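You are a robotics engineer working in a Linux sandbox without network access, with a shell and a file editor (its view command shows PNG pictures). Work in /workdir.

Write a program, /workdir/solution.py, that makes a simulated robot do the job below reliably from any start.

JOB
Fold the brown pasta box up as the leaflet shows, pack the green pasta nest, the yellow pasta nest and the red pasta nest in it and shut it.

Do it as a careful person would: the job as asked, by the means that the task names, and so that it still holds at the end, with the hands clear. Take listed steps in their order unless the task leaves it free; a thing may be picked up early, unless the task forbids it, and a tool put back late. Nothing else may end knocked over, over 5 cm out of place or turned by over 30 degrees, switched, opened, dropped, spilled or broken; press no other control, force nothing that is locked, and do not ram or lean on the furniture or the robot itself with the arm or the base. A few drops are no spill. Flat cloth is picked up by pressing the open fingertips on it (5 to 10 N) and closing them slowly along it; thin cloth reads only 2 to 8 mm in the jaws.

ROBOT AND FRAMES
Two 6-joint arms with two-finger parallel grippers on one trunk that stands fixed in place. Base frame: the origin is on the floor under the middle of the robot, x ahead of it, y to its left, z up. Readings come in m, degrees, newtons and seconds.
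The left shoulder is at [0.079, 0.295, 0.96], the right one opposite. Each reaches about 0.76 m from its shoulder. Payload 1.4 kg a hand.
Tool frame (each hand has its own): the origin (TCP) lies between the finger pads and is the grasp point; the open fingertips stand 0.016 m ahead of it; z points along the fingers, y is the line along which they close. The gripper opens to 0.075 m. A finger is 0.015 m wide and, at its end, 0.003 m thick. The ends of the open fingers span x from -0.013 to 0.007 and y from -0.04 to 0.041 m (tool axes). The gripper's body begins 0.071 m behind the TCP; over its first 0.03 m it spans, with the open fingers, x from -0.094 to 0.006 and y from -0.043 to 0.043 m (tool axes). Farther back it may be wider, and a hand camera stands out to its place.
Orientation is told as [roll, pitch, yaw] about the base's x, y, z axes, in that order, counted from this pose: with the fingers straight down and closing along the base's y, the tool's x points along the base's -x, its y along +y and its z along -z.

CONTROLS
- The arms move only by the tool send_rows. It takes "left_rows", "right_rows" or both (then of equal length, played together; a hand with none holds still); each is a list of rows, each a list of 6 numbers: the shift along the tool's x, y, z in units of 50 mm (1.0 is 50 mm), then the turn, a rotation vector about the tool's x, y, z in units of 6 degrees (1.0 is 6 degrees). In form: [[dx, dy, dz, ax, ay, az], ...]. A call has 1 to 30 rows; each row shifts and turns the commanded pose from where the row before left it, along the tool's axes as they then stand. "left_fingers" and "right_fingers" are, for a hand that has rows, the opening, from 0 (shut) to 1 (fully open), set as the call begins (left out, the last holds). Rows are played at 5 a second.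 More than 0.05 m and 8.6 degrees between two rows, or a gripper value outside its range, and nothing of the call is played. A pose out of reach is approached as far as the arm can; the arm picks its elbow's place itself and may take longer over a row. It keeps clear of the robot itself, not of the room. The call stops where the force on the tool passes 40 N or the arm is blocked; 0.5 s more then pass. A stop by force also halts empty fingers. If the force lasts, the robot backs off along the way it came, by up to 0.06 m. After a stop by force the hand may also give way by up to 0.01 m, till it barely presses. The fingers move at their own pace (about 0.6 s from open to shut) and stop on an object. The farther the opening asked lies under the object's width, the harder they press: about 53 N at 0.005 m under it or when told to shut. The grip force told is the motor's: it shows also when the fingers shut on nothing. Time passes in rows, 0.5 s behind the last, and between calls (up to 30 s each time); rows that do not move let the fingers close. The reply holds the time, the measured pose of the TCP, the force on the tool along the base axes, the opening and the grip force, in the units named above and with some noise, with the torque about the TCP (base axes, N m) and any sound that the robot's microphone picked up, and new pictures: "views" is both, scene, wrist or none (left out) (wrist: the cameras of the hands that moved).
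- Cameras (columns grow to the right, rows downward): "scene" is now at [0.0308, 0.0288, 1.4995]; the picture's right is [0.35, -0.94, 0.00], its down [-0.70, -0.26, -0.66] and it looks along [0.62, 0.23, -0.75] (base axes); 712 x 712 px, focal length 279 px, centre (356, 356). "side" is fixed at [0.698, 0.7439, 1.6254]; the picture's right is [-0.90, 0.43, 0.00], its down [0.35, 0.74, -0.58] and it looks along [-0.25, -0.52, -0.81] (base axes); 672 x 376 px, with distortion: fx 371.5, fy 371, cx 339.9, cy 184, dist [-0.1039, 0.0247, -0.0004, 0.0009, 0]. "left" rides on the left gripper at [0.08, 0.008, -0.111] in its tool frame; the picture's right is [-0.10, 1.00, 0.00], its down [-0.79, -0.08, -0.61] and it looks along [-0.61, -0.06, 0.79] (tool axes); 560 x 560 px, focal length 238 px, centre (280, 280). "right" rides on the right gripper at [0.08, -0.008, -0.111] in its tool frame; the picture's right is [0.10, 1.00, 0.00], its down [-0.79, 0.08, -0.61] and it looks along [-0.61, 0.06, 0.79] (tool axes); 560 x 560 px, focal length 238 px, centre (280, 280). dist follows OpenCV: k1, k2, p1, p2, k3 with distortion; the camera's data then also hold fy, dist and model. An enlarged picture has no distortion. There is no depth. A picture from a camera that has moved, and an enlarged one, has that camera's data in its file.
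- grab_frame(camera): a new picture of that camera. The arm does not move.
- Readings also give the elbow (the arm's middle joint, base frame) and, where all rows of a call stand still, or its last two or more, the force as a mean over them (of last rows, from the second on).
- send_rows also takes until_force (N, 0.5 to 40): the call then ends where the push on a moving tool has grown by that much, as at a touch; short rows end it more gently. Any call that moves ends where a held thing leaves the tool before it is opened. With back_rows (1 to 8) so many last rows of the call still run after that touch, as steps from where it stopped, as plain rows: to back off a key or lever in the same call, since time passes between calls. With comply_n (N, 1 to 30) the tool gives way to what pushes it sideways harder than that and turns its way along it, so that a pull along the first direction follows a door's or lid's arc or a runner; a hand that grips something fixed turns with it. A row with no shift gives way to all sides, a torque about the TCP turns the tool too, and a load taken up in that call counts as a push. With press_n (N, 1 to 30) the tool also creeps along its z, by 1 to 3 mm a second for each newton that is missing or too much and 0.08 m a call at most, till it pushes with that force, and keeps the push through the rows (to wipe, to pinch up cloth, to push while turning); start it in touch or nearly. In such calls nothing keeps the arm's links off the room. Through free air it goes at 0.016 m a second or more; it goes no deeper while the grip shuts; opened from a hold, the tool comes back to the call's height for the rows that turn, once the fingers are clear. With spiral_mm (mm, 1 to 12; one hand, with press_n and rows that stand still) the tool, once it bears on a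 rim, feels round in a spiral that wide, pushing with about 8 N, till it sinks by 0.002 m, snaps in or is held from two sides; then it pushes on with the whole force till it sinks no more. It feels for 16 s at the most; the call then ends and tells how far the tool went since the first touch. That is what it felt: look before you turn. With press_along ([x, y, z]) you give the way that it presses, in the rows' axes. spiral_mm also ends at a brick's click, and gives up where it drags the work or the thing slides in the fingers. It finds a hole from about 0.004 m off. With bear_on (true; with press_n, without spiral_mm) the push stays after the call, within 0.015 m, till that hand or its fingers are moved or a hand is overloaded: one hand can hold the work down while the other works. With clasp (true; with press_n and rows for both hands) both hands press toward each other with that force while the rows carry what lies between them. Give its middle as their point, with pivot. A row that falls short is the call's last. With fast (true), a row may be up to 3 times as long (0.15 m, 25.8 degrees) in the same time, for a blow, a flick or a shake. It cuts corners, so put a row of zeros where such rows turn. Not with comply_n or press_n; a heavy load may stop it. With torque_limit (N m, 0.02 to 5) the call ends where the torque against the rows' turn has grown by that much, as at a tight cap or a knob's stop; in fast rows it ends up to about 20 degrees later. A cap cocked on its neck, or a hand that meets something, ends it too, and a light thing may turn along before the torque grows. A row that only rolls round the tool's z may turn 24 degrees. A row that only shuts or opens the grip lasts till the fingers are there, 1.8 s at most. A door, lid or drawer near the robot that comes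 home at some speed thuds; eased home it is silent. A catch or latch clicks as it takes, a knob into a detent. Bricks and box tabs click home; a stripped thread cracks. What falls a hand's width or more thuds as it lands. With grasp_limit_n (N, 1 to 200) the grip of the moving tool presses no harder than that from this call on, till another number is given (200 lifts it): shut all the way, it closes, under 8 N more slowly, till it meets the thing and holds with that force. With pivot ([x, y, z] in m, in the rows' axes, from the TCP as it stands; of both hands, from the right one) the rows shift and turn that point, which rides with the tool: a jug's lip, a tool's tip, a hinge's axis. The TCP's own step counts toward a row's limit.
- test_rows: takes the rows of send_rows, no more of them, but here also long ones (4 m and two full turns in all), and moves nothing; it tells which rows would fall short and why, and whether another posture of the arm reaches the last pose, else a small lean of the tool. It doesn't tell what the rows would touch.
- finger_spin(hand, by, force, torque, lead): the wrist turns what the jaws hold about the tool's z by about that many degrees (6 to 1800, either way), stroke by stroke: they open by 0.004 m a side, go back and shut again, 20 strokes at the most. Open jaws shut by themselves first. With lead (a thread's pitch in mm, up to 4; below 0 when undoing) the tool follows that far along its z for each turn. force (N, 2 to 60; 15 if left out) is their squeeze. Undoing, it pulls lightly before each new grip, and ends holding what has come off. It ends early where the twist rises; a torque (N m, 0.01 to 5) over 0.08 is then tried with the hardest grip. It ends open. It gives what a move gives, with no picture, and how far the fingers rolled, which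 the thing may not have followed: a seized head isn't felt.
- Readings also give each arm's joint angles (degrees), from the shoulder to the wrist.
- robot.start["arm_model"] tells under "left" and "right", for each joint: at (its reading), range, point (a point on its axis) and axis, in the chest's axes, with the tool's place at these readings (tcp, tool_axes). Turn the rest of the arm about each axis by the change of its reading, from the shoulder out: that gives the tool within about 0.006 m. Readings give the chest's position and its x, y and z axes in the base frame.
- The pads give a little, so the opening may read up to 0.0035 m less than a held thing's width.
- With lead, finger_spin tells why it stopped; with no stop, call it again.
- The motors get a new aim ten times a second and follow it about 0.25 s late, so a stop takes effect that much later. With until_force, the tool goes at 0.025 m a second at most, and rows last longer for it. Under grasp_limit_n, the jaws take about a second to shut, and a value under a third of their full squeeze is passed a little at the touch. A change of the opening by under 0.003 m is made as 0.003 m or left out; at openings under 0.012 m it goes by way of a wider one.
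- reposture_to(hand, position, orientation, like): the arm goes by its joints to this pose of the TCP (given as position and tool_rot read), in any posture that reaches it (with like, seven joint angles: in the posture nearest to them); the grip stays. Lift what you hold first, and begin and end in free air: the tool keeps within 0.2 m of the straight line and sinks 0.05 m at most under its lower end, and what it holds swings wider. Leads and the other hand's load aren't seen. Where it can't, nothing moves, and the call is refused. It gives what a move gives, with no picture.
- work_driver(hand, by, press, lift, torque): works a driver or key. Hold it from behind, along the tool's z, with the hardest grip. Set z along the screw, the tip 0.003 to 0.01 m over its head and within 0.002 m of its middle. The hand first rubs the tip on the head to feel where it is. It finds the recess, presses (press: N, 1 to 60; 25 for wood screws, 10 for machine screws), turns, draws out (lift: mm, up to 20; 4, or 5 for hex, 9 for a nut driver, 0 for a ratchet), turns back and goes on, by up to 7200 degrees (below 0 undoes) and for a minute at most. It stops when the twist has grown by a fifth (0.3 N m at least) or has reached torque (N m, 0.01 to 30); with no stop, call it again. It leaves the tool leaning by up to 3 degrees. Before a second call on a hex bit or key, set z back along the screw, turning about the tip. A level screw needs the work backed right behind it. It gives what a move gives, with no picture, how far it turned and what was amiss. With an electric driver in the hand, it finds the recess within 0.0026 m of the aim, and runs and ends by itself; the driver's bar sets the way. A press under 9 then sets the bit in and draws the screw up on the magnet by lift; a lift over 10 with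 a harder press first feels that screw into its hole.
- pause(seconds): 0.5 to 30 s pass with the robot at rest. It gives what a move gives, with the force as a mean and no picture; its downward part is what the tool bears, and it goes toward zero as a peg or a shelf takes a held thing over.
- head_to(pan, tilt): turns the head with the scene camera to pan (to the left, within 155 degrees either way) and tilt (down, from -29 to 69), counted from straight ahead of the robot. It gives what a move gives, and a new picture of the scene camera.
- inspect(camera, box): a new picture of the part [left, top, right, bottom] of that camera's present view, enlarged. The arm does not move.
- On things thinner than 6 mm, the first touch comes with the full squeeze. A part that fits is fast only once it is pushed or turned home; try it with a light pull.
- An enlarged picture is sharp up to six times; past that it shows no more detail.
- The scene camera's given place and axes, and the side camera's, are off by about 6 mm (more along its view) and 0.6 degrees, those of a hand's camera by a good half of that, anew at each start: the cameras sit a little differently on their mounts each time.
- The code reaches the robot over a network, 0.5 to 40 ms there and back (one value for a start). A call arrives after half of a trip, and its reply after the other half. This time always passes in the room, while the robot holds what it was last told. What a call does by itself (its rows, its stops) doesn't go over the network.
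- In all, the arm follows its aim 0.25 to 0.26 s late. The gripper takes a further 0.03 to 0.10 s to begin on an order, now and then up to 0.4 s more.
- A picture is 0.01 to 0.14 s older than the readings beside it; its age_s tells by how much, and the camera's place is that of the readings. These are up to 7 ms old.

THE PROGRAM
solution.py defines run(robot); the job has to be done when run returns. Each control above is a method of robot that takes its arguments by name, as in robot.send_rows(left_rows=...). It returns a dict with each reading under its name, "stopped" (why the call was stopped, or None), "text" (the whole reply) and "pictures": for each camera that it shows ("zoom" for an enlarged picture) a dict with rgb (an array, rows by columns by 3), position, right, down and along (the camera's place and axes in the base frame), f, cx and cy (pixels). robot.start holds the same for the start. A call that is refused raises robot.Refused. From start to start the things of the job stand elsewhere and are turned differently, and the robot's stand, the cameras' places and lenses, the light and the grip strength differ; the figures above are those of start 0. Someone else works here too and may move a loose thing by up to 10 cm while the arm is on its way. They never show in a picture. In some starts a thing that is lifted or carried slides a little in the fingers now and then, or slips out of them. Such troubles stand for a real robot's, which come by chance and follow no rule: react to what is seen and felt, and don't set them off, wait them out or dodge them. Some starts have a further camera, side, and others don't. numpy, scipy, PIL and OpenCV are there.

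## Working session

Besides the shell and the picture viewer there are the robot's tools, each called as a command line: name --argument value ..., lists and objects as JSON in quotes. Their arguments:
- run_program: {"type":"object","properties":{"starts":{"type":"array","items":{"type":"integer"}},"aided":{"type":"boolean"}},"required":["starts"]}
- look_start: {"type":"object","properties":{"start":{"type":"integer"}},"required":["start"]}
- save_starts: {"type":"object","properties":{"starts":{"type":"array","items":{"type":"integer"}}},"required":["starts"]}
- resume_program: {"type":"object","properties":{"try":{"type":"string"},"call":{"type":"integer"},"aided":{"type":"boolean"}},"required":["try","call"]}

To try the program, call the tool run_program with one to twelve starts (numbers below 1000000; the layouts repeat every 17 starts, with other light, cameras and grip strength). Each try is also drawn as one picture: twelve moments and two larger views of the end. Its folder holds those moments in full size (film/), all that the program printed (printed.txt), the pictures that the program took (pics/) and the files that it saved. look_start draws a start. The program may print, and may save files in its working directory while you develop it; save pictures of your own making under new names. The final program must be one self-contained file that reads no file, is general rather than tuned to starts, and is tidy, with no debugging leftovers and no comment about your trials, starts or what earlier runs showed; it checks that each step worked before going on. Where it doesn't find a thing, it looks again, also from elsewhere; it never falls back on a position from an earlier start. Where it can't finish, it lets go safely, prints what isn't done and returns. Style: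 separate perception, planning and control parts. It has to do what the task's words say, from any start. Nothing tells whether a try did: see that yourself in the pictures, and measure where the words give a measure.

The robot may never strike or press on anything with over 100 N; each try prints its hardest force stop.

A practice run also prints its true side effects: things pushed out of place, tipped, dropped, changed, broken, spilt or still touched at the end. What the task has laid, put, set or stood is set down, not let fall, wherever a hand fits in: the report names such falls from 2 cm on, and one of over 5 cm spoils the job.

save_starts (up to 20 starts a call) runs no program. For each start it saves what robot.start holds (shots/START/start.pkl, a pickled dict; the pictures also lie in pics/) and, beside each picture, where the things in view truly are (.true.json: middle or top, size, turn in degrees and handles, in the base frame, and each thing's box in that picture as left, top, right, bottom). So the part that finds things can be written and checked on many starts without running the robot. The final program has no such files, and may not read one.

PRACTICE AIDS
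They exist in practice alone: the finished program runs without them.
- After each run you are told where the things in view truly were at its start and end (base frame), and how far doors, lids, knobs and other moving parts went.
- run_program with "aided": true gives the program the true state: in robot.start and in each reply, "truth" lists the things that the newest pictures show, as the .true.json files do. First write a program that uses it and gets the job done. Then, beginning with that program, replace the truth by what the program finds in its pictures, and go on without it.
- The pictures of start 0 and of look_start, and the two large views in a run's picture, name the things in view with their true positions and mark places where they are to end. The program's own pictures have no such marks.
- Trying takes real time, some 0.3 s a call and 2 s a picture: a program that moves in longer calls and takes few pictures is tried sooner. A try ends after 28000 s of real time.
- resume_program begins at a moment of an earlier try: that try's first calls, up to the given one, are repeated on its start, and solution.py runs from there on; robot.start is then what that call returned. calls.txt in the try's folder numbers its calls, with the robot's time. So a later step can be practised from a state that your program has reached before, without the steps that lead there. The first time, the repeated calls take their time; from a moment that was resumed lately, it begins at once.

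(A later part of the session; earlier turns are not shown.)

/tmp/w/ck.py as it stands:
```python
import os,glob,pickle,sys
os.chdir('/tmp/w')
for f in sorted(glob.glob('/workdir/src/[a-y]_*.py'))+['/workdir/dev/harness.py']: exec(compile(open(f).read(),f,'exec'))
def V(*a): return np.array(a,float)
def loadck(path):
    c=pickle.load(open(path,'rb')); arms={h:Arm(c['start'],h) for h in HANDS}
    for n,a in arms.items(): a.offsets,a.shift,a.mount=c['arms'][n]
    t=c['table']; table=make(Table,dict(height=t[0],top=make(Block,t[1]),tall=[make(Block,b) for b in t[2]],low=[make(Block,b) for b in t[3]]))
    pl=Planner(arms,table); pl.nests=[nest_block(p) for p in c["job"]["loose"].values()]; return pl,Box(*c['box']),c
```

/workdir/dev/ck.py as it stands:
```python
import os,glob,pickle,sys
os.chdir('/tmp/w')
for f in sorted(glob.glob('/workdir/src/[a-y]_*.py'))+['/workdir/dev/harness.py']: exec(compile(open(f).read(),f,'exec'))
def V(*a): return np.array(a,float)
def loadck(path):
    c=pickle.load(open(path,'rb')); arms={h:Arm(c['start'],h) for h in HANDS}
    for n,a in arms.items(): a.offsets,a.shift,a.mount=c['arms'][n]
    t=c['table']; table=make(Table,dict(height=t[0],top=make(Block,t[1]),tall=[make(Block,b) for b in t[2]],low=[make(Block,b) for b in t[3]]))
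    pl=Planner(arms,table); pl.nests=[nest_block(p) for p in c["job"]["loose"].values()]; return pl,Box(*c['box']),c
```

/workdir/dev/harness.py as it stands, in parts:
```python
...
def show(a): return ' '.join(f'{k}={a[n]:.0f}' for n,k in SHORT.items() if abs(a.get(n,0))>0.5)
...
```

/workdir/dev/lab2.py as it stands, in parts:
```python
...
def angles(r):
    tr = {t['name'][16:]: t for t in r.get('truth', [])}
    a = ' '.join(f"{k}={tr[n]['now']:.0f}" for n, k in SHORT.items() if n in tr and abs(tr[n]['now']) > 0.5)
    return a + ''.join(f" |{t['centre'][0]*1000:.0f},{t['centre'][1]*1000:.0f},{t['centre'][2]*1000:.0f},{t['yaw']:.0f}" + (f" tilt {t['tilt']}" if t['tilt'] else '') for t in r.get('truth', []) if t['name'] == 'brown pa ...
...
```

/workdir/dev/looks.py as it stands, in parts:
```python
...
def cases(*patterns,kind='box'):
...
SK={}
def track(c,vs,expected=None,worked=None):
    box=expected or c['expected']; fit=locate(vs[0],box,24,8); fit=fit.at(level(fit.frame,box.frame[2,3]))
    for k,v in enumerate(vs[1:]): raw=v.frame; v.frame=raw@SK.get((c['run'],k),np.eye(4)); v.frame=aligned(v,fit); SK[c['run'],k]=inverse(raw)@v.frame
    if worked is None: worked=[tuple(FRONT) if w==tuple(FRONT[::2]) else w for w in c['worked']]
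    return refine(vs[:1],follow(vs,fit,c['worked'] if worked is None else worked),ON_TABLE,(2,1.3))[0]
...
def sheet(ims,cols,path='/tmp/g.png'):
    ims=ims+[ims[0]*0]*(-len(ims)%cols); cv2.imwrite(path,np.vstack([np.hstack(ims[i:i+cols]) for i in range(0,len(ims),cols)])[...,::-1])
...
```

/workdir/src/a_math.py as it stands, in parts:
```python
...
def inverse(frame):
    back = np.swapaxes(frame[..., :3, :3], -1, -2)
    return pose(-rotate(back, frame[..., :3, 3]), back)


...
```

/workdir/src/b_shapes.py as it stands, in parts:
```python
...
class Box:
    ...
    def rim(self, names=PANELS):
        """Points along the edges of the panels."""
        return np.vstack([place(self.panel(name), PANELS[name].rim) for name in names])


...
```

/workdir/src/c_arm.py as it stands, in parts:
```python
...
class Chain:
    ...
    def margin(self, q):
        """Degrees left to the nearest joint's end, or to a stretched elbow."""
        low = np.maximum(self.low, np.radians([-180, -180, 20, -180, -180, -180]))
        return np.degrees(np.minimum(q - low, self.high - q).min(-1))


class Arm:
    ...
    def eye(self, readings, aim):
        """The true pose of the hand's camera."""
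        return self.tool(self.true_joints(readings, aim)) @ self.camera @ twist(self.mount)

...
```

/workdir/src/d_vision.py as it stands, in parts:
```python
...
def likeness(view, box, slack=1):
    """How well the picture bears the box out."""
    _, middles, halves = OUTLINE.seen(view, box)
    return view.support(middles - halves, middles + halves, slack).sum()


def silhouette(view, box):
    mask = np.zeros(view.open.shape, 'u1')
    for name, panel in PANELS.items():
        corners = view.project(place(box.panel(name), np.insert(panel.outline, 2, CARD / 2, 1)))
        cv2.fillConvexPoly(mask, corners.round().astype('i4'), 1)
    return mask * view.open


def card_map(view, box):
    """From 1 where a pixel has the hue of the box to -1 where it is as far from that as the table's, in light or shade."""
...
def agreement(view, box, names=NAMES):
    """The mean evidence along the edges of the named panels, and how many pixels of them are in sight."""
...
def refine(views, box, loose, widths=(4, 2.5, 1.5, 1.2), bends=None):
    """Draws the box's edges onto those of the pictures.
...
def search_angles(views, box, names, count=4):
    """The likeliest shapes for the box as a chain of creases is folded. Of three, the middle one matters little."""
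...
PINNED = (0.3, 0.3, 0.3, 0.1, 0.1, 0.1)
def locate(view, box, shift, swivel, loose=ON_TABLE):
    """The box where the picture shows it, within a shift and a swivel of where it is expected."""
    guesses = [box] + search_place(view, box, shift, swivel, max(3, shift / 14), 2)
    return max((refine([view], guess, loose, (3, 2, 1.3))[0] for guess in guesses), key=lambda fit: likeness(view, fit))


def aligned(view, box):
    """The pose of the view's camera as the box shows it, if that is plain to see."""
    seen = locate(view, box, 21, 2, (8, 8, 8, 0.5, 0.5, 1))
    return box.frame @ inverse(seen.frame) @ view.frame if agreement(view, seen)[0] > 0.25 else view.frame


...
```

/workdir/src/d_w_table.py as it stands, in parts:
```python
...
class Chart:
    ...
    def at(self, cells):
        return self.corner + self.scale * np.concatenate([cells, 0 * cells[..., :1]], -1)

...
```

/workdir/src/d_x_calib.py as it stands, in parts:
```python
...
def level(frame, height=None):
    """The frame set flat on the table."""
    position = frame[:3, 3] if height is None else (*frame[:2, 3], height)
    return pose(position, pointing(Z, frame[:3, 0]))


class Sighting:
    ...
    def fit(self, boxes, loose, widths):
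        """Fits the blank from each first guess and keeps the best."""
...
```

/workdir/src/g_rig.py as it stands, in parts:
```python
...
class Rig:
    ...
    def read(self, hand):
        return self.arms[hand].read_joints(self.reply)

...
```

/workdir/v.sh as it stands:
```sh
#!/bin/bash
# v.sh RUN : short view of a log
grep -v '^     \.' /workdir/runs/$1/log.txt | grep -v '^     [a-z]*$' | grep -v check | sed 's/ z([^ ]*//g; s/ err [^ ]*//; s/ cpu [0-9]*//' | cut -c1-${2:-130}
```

```bash
cd /workdir && ./v.sh 065_start28 170 | awk '/== 7/{exit} 1' | sed 's/stale.*//' | head -60
```

```text
== 0 finding the blank t=0
  NESTS #39 yellow 502,-155,755 red 590,-161,755 err -3,-1,0; green 411,-150,755 err -2,-1,0;
== 1 the left side t=62
  PLAN hold:r1.4 nudge:l0.0 push:l0.0 set:l0.1
  LOOK #69 t=151 q=0.41 l8/0.33 r7/0.37 @473,175,-1 [L=-66]: L=71 
  REPAIR L=71 False
  PLAN hold:l0.2 set:r0.2
  LOOK #82 t=183 q=0.41 l6/0.39 r8/0.45 @473,175,-1 [L=-62]: L=80 lf=-1 lb=-1 
  REPAIR L=80 False
== 2 the right side t=183
  PLAN hold:r2.4 nudge:l0.3
  LOOK #97 t=225 q=0.42 l6/0.37 r8/0.40 @474,175,-1 []: L=80 R=4 lf=-1 lb=-1 
  PLAN hold:r2.3 nudge:l0.1
  LOOK #112 t=261 q=0.42 l4/0.39 r7/0.41 @474,175,-1 []: L=80 R=8 lf=-1 lb=-1 
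  PLAN lug:l0.2 434,175 -1
  LOOK #123 t=290 q=0.41 l5/0.36 r8/0.41 @438,173,-1 []: L=80 R=8 lf=-1 lb=-1 
  PLAN hold:r0.5 push:l0.5 set:l0.1
  LOOK #141 t=330 q=0.37 l7/0.35 r10/0.38 @438,174,-1 []: L=80 R=78 lf=-1 lb=-1 rb=-1 
== 3 the left front ear t=330
  PLAN hold:l0.0 push:r0.6 set:r0.2
  LOOK #158 t=368 q=0.38 l8/0.33 r6/0.38 @438,174,-0 []: L=77 R=78 lf=78 lb=-1 rb=-1 
== 4 the right front ear t=368
  PLAN lug:l0.0 438,134 0
  LOOK #169 t=386 q=0.41 l7/0.36 r5/0.38 @437,137,1 []: L=80 R=78 lf=78 lb=-1 rb=-1 
  PLAN hold:l0.1 push:r1.2 set:r0.1
  LOOK #186 t=419 q=0.40 l6/0.30 r8/0.34 @437,137,1 []: L=80 R=73 lf=78 lb=-1 rb=-1 
  PLAN hold:l0.1 push:r2.0 set:r0.1
  LOOK #203 t=453 q=0.41 l7/0.30 r6/0.36 @437,137,1 []: L=80 R=72 lf=78 rf=-1 lb=-1 rb=-1 
  PLAN hold:l0.3 push:r1.4 set:r0.5
  LOOK #220 t=487 q=0.41 l5/0.31 r6/0.36 @437,137,1 [R=-3]: L=80 R=72 lf=78 rf=-1 lb=-1 rb=-1 
  PLAN lug:l0.3 437,137 -14
  LOOK #231 t=510 q=0.37 l5/0.40 r6/0.40 @437,137,-13 []: L=80 R=70 lf=78 rf=-1 lb=-1 rb=-1 
  PLAN hold:l0.1 push:r0.1 set:r0.1
  LOOK #248 t=542 q=0.38 l5/0.40 r5/0.39 @437,137,-13 []: L=80 R=73 lf=78 rf=80 lb=-1 rb=-1 
== 5 the left back ear t=542
  PLAN hold:r0.1 push:l0.1 set:l0.1
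  LOOK #265 t=579 q=0.36 l4/0.31 r13/0.31 @437,137,-13 []: L=74 R=73 lf=78 rf=79 lb=96 rb=-1 
== 6 the right back ear t=579
  PLAN hold:r0.1 push:l1.1 set:l0.1
  LOOK #283 t=617 q=0.36 l5/0.34 r11/0.32 @437,137,-13 []: L=74 R=71 lf=78 rf=79 lb=96 rb=-1 
  PLAN hold:r0.3 push:l1.4 set:l0.2
  LOOK #301 t=654 q=0.37 l5/0.34 r9/0.33 @437,137,-13 []: L=74 R=70 lf=78 rf=79 lb=96 rb=-1 
  PLAN hold:r0.4 push:l1.8 set:l0.2
  LOOK #318 t=689 q=0.37 l5/0.35 r6/0.36 @437,137,-13 []: L=74 R=71 lf=78 rf=80 lb=96 rb=-1 
  PLAN lug:l0.3 437,137 2
  LOOK #329 t=708 q=0.41 l6/0.35 r6/0.39 @436,137,2 []: L=80 R=71 lf=78 rf=80 lb=96 rb=-1 
  PLAN hold:r0.2 push:l0.1 set:l0.1
  LOOK #346 t=742 q=0.40 l6/0.36 r6/0.41 @436,137,2 []: L=80 R=70 lf=78 rf=80 lb=96 rb=91 
```

```bash
cd /workdir && awk '/== 9/{f=1} f' runs/065_start19/log.txt | awk '/nudge:/{f=1} f' | head -34 | cut -c1-260 | sed 's/LOOK \(#[0-9]*\).*/LOOK \1/'; awk '/== 7/{f=1} f' runs/065_start14/log.txt | head -22 | cut -c1-260; python - <<'E'
import pickle,numpy as np
np.set_printoptions(precision=1,suppress=True,linewidth=170)
for t in pickle.load(open('/workdir/runs/065_start19/trace.pkl','rb')):
    if 'left' in t and t['call'] in (337,338,345,346,347,348,375,376,377,380,382,391,392,415,427,483): print(t['call'],np.degrees(t['left'][1]-t['left'][0]),np.round(t['left'][2],0))
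E
```

```text
  PLAN hold:r1.0 z(2,64,-77)x(-7,-5,-5) nudge:l0.2 z(-24,-0,-97)x(0,-10,-0) push:l0.3 z(14,0,-99)x(0,10,0) set:l0.1 z(14,0,-99)x(0,-10,0)
    check 0.37/0.38
     . 355 r 19,157,2 F-0,-2,-23 R25 || D=2 tilt6
     nudge
     . 357 l -135,194,-1 F-1,-3,-13 R21 || 
     . 358 l -132,194,-0 F9,-3,-7 R9 || 
     . 359 l -136,195,1 F18,-4,-11 R18 | r 20,157,-4 F-13,-4,-19 R28 || lw=1
     . 360 l -129,195,22 F20,-5,-10 R15 | r 20,157,-3 F-15,-4,-19 R28 || lw=33
     . 361 l -136,190,17 F0,-0,4 R1 | r 17,158,2 F-0,-2,-24 R25 || lw=13 @381,50,1
     push
     . 363 l -141,211,0 F3,1,-9 R17 | r 17,157,2 F-0,-2,-24 R26 || @381,51,1
     . 364 l -97,210,33 F6,-1,0 R4 | r 17,157,-1 F-7,-4,-21 R27 || B=5 lw=85
     . 365 l -138,210,7 F-1,-1,5 R3 | r 17,157,1 F-0,-2,-23 R27 || lw=41
     set
   !! left hand out of reach, approached as far as the arm can: row 12 (row 12: the arm would meet the robot's body; short by 
  MISHAP a pose is out of reach
  withdraw
     . 367 l -179,219,165 F-0,0,2 R3 || 
     . 368 r 22,136,44 F-1,-2,1 R8 || D=3 @381,50,2
  LOOK #372
  PLAN hold:r0.7 z(2,64,-77)x(-7,-5,-5) set:l0.1 z(-0,0,-100)x(0,-10,0)
    check 0.35/0.39
     . 375 r -10,157,0 F-0,-2,-23 R27 || D=2 @382,50,2 tilt7
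     set
     . 377 l -131,209,11 F-1,3,5 R2 | r -11,157,1 F-0,-2,-23 R27 || 
     . 378 l -62,211,11 F2,2,-3 R7 | r -10,156,0 F-2,-2,-23 R26 || lw=161
     . 380 l -113,207,28 F-0,2,1 R3 | r -11,157,1 F0,-1,-24 R27 || lw=93
     . 381 r -10,157,17 F0,-0,1 R3 || D=3 @381,50,1
  LOOK #386
== 10 the right wing t=820
  PLAN hold:r0.9 z(26,41,-87)x(3,-9,-3) nudge:l0.2 z(24,0,-97)x(-0,10,-0) push:l0.8 z(-0,-21,-98)x(-5,8,-2) set:l0.3 z(-0,0,-100)x(-0,10,0)
    check 0.40/0.39
     . 389 r -51,154,-1 F-3,-1,-18 R27 || B=6 D=2 @381,51,1 tilt8
     nudge
== 7 the front wall t=375
  PLAN hold:r1.2 z(56,-32,-77)x(-5,-9,-0) nudge:l0.1 z(-0,-24,-97)x(-10,0,-0) push:l0.9 z(21,-0,-98)x(-10,0,-2)
    check 0.35/0.36
     . 188 r 1,-85,6 F1,-1,-23 R26 || 
     nudge
     . 190 l 48,-186,-1 F0,-2,-10 R12 || 
     . 191 l 50,-186,-2 F0,11,-2 R12 || @385,246,60
     . 192 l 48,-183,-2 F1,17,-4 R13 | r -0,-83,5 F-2,-9,-20 R28 || @389,246,60
     . 193 l 49,-167,38 F1,13,2 R12 | r 1,-84,5 F-2,-5,-20 R24 || T=31 I=15
     . 194 l 49,-170,45 F-1,-1,-3 R5 | r 1,-84,6 F-1,1,-22 R22 || T=10 I=-1
     push
     . 196 l 43,-180,1 F1,-1,0 R9 | r 1,-84,6 F-1,1,-22 R23 || 
     . 197 l 43,-110,45 F1,3,1 R9 | r 1,-84,6 F-1,-1,-22 R23 || T=98 I=11
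     . 198 l 43,-183,20 F1,-1,-2 R11 | r 2,-84,6 F-0,1,-22 R23 || T=47 I=1
   !! right hand out of reach, approached as far as the arm can: row 8 (row 8: the arm would meet the other arm; short by 0.00
     . 199 r -3,-85,9 F0,0,0 R3 || 
  MISHAP a pose is out of reach
  withdraw
   !! left hand out of reach, approached as far as the arm can: row 1 (row 1: the arm would meet the other arm; short by 0.012
     . 200 l 44,-182,19 F0,0,0 R7 || 
   !! right hand out of reach, approached as far as the arm can: row 1 (row 1: the arm would meet the other arm; short by 0.01
     . 201 r -2,-85,9 F0,0,0 R2 || 
345 [-0.2  0.2 -1.4  1.  -0.2 -0. ] [-1. -2. -1.]
346 [ 0.1 -0.3 -0.6  0.8 -0.2 -0.4] [ 2. -5. -1.]
347 [-0.  -0.3 -0.6  0.7 -0.2 -0.3] [-0. -1. -2.]
348 [-0.  -0.3 -0.6  0.6 -0.1  0.1] [ 0.  1. -3.]
377 [ 0.3  0.8 -1.4  0.6  1.1 -1.4] [-1. -0.  1.]
380 [-0.2  0.8 -0.8 -0.1  0.9 -2.1] [2. 2. 0.]
391 [ 0.9  1.2 -0.3  0.5 -0.7 -0.7] [-2. -2. 16.]
392 [ 1.   0.7  0.5  7.6 -1.3  1.2] [ 6. -2. 11.]
483 [ 1.1  0.2 -0.   1.6  1.9 -1.4] [-1.  2.  4.]
```

```bash
cd /workdir && grep -n "reposture" dev/*.py | head -3 | cut -c1-260; awk '/== 4/{f=1} f' runs/065_start28/log.txt | awk '/push:r1.2/{f=1} f' | head -12 | cut -c1-200; awk '/== 4/{f=1} f' runs/065_start28/log.txt | awk '/push:r0.1/{f=1} f' | head -12 | cut -c1-200;  awk '/== 6/{f=1} f' runs/065_start28/log.txt | head -12 | cut -c1-200; grep -h "^  PLAN.*push.*set" runs/06[345]_*/log.txt | grep -v nudge | awk '{print $5,$6}' | sort | uniq -c | sort -k2 | tail -30
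```

```text
  PLAN hold:l0.1 z(-0,-29,-96)x(-7,-7,2) push:r1.2 z(-7,40,-91)x(-2,9,4) set:r0.1 z(12,21,-97)x(-5,9,1)
    check 0.38/0.41
     . 172 l -48,40,1 F0,1,-11 R15 || 
     push
     . 174 r 100,-112,22 F-3,-3,1 R6 | l -48,40,1 F0,1,-11 R15 || R=74 rf=-6
     . 175 r 46,-82,17 F1,-1,1 R3 | l -48,40,1 F0,0,-12 R12 || R=73 rf=-2
     . 176 r 86,-110,19 F-0,-1,1 R11 | l -48,40,1 F-0,1,-12 R14 || 
     set
     . 178 r 71,-112,17 F0,-1,2 R8 | l -48,40,1 F-0,1,-12 R14 || 
     . 179 r 64,-39,26 F-0,-0,-1 R12 | l -49,40,1 F-2,0,-11 R12 || 
     . 181 r 56,-93,15 F-0,-1,4 R8 | l -47,40,1 F-0,1,-13 R13 || @437,137,0
     . 182 l -49,40,13 F-0,1,2 R4 || 
  PLAN hold:l0.1 z(6,-29,-96)x(-10,-2,-0) push:r0.1 z(-9,22,-97)x(-7,7,2) set:r0.1 z(20,13,-97)x(-7,7,-0)
    check 0.35/0.37
     . 234 l -3,41,-1 F-1,1,-10 R14 || rf=-1
     push
     . 236 r 103,-114,17 F0,-1,1 R10 | l -3,40,-1 F-0,2,-10 R15 || R=75 rf=6
     . 237 r 51,-86,21 F-0,2,-2 R10 | l -3,40,-0 F-0,1,-10 R13 || R=81 rf=82
     . 238 r 86,-111,20 F-0,-0,0 R10 | l -3,40,-0 F-0,1,-10 R14 || R=76 rf=39
     set
     . 240 r 74,-115,21 F1,1,-2 R1 | l -3,40,-0 F-0,1,-10 R14 || rf=42
     . 241 r 63,-39,26 F1,2,-3 R10 | l -2,40,-0 F-1,0,-10 R14 || R=73 rf=140
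     . 243 r 57,-94,18 F0,1,1 R7 | l -3,40,-0 F-0,2,-11 R14 || rf=81
     . 244 l -3,40,9 F-0,2,4 R3 || rf=80
== 6 the right back ear t=579
  PLAN hold:r0.1 z(9,28,-96)x(5,-9,-2) push:l1.1 z(-3,6,-100)x(-3,-10,-1) set:l0.1 z(0,-7,-100)x(0,-10,1)
    check 0.38/0.36
     . 268 r -49,-39,5 F1,1,-15 R13 || 
     push
     . 270 l 97,116,15 F-6,-0,4 R5 | r -48,-39,5 F0,1,-15 R14 || R=72 rb=-8
     . 271 l 47,88,11 F-0,1,3 R7 | r -48,-39,4 F0,2,-14 R14 || rb=-1
     . 272 l 93,116,13 F0,1,0 R10 | r -48,-40,4 F-0,-0,-14 R16 || 
     set
     . 274 l 72,118,13 F-1,0,3 R8 | r -48,-40,4 F-0,-0,-14 R17 || 
     . 275 l 77,38,19 F-1,0,-0 R6 | r -48,-39,4 F-2,1,-15 R16 || 
     . 277 l 55,89,16 F-1,1,2 R3 | r -47,-39,4 F-0,0,-14 R16 || 
      1 z(-5,24,-97)x(9,-3,-1) set:r0.1
      1 z(-5,5,-100)x(-10,1,1) set:l0.1
      3 z(-5,5,-100)x(-9,4,1) set:l0.0
      4 z(-6,-4,-100)x(-10,-3,1) set:l0.4
      1 z(-6,-4,-100)x(-8,-6,1) set:l0.1
      1 z(-7,0,-100)x(-2,-10,0) set:l0.1
      1 z(-7,1,-100)x(-6,-8,0) set:l0.6
      1 z(-7,1,-100)x(-8,-6,1) set:l0.3
      1 z(-7,1,-100)x(-8,-6,1) set:l0.9
      1 z(-7,40,-91)x(-1,9,4) set:r0.5
      2 z(-7,40,-91)x(-2,9,4) set:r0.1
      1 z(-9,22,-97)x(-7,7,2) set:r0.1
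      1 z(-9,40,-91)x(-2,9,4) set:r0.3
      1 z(1,-7,-100)x(8,7,-0) set:l0.6
      1 z(11,39,-91)x(-10,1,-1) set:r0.3
      1 z(16,-18,-97)x(0,-10,2) set:l0.1
      1 z(17,-17,-97)x(1,-10,2) set:l0.1
      1 z(22,-10,-97)x(8,6,1) set:l0.1
      1 z(23,-7,-97)x(2,-10,1) set:l0.1
      3 z(23,6,-97)x(-1,10,0) set:r0.0
      1 z(23,6,-97)x(2,10,1) set:r0.0
      3 z(23,6,-97)x(2,10,1) set:r0.1
      1 z(23,6,-97)x(3,10,1) set:r0.0
      1 z(23,6,-97)x(3,10,1) set:r0.1
      1 z(3,-6,-100)x(-10,-3,-0) set:l0.1
      2 z(3,-6,-100)x(-10,1,-0) set:l0.1
      3 z(3,-6,-100)x(8,6,-0) set:l0.2
      1 z(3,-6,-100)x(8,6,-0) set:l0.4
      1 z(3,-6,-100)x(8,6,-0) set:l1.1
      2 z(4,-24,-97)x(8,6,-1) set:l0.3
```

```bash
cd /workdir && cat > /tmp/t33.py <<'E'
import sys; sys.argv=sys.argv[:1]
exec(open('/workdir/dev/looks.py').read())
c=cases('065_start28')[0]; vs=c['views'](); f=track(c,vs); tb=c['truth'].at(f.frame); print(show(f.angles))
cards=[card_map(v,c['expected'].at(f.frame)) for v in vs]
for b in (f,refine(vs,tb,PINNED,(3,2,1.3),{'left side':2})[0]):
    print(show(b.angles),[(round(likeness(v,b)),round((k*silhouette(v,b)).sum()/30),round(agreement(v,b)[0],2)) for v,k in zip(vs,cards)])
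sheet([cv2.resize(v.rgb,(480,480),interpolation=cv2.INTER_AREA) for v in vs]+[cv2.resize(np.dstack([(k*127+128).astype('u1')]*3),(480,480),interpolation=cv2.INTER_AREA) for k in cards],3)
E
python /tmp/t33.py
```

```text
L=5
L=5 [(1597, 4095, np.float64(0.41)), (236, 712, np.float64(0.19)), (1355, 2504, np.float64(0.41))]
L=71 [(1589, 3852, np.float64(0.43)), (302, 687, np.float64(0.25)), (1395, 2190, np.float64(0.43))]
```

View /tmp/g.png

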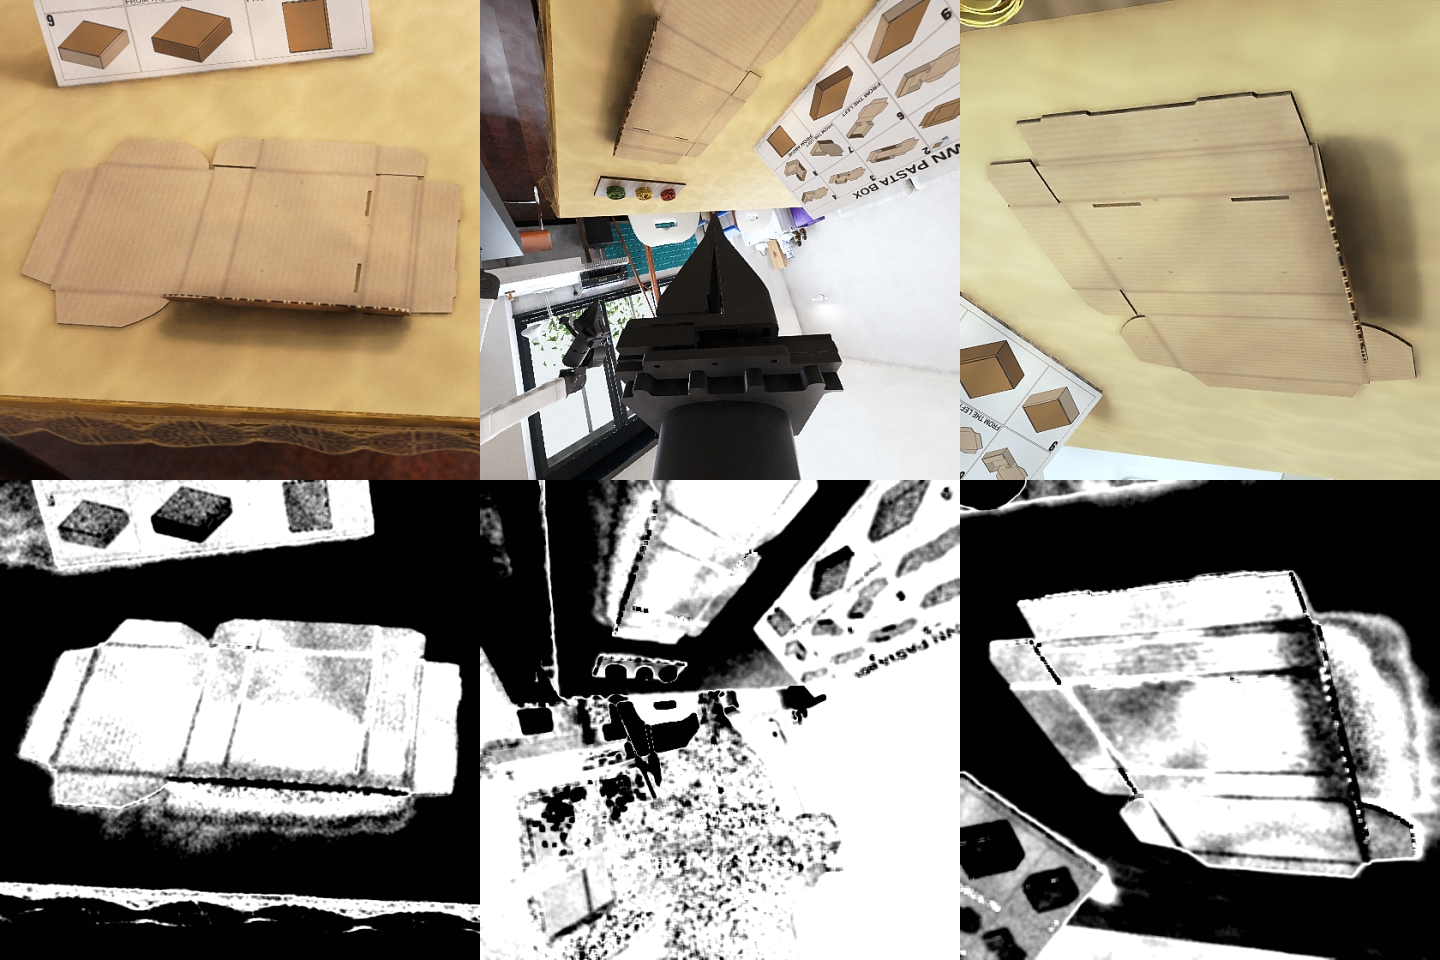

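```bash
cd /workdir
cat > dev/margin.py <<'E'
"""margin.py part nparts globs... : merit terms of right and wrong fits -> /tmp/margin<part>.pkl"""
import sys,time; A=sys.argv[1:]; sys.argv=sys.argv[:1]
exec(open('/workdir/dev/looks.py').read())
if os.environ.get('X'): exec(open(os.environ['X']).read())
out=[]
cs=[c for c in cases(*A[2:]) if c['worked']]; runs=sorted({c['run'] for c in cs})
for c in [c for c in cs if runs.index(c['run'])%int(A[1])==int(A[0])]:
    vs=c['views'](); tb=c['truth']; fit=locate(vs[0],tb,24,8); fit=fit.at(level(fit.frame,c['expected'].frame[2,3]))
    for k,v in enumerate(vs[1:]): raw=v.frame; v.frame=raw@SK.get((c['run'],k),np.eye(4)); v.frame=aligned(v,fit); SK[c['run'],k]=inverse(raw)@v.frame
    cards=[card_map(v,c['expected'].at(fit.frame)) for v in vs]
    terms=lambda b:np.array([sum(likeness(v,b) for v in vs),sum((k*silhouette(v,b)).sum()/30 for v,k in zip(vs,cards))])
    for names in c['worked']:
        fs=[refine(vs,g,PINNED,(3,2,1.3),dict.fromkeys(names,4))[0] for g in [fit]+search_angles(vs,fit,names)]
        bad=[f for f in fs if np.abs(f.rim()-fs[0].rim()).max()>12]
        if bad: t=terms(fs[0]); out.append((c['run'],c['call'],names,show({n:fs[0].angles[n] for n in names}),[(show({n:f.angles[n] for n in names}),t-terms(f)) for f in bad],agreement(vs[0],fit)[0]))
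pickle.dump(out,open(f'/tmp/margin{A[0]}.pkl','wb'))
E
cat > dev/margins.sh <<'E'
#!/bin/bash
cd /workdir; (python dev/margin.py 0 2 "$@" & python dev/margin.py 1 2 "$@"; wait)
python - <<'P'
import pickle,numpy as np
o=pickle.load(open('/tmp/margin0.pkl','rb'))+pickle.load(open('/tmp/margin1.pkl','rb'))
print(len(o),'mean q',round(np.mean([x[5] for x in o]),3),'min q',round(min(x[5] for x in o),3))
for w in (0,0.5,1):
    m=sorted((min((d[0]+w*d[1],n) for n,d in x[4]),x[0][-10:],x[1],x[3]) for x in o)
    print('w',w,'; '.join(f'{a[0]:.0f} {r[:3]}{r[9:]}#{c} {t}>{a[1]}' if 0 else f'{a[0]:.0f} s{r[-2:]}#{c} {t}>{a[1]}' for a,r,c,t in m[:8]),'| q25',round(m[len(m)//4][0][0]))
P
E
chmod +x dev/margins.sh; time dev/margins.sh '065*' 064_start17 064_start24
```

```text
109 mean q 0.337 min q 0.041
w 0 38 s28#69 L=71>L=5; 87 s19#304 P=19>P=100; 115 s28#82 L=80>L=18; 132 s28#380 F=1 T=33>F=-2 T=67; 145 s24#194 T=5>F=-1 T=103; 154 s17#305 P=32>P=104; 155 s28#412 T=33>F=-2 T=67; 161 s17#387 rw=26>rw=67 | q25 256
w 0.5 -275 s28#69 L=71>L=5; -188 s28#82 L=80>L=18; 145 s24#63 L=78>L=10; 169 s28#380 F=1 T=33>F=-2 T=67; 186 s24#144 R=75 rf=77>R=76 rf=99; 197 s28#412 T=33>F=-2 T=67; 206 s17#146 L=78 lb=39>L=78 lb=2; 215 s17#149 L=71 lb=91>L=71 lb=38 | q25 291
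w 1 -588 s28#69 L=71>L=5; -492 s28#82 L=80>L=18; -62 s24#63 L=78>L=10; 170 s19#501 P=52>P=76; 187 s24#144 R=75 rf=77>R=76 rf=99; 197 s28#186 R=71 rf=-1>R=72 rf=86; 206 s28#380 F=1 T=33>F=-2 T=67; 206 s28#455 F=1 T=33>T=12 | q25 306
real	1m29.934s
user	2m32.191s
sys	0m3.377s
```

```bash
cd /workdir; ls; wc -l src/*; cat mk.sh
```

```text
__pycache__
dev
last.sh
lid.sh
log.txt
mk.sh
pics
runs
shots
show.sh
solution.py
src
start0
v.sh
   128 src/a_math.py
   177 src/b_shapes.py
   147 src/c_arm.py
   280 src/d_vision.py
   125 src/d_w_table.py
    68 src/d_x_calib.py
   102 src/d_y_eyes.py
   437 src/e_plan.py
   215 src/f_steps.py
    81 src/g_rig.py
   263 src/h_hands.py
   223 src/i_job.py
  2246 total
#!/bin/bash
# usage: mk.sh 'arguments of develop'   |   mk.sh final
cd /workdir
if [ "$1" = final ]; then cat src/[a-y]_*.py > solution.py; else (cat src/[a-y]_*.py dev/harness.py ${2:+dev/$2}; echo "def run(robot): develop(robot,$1)") > solution.py; fi
python -m py_compile solution.py && wc -l solution.py
```

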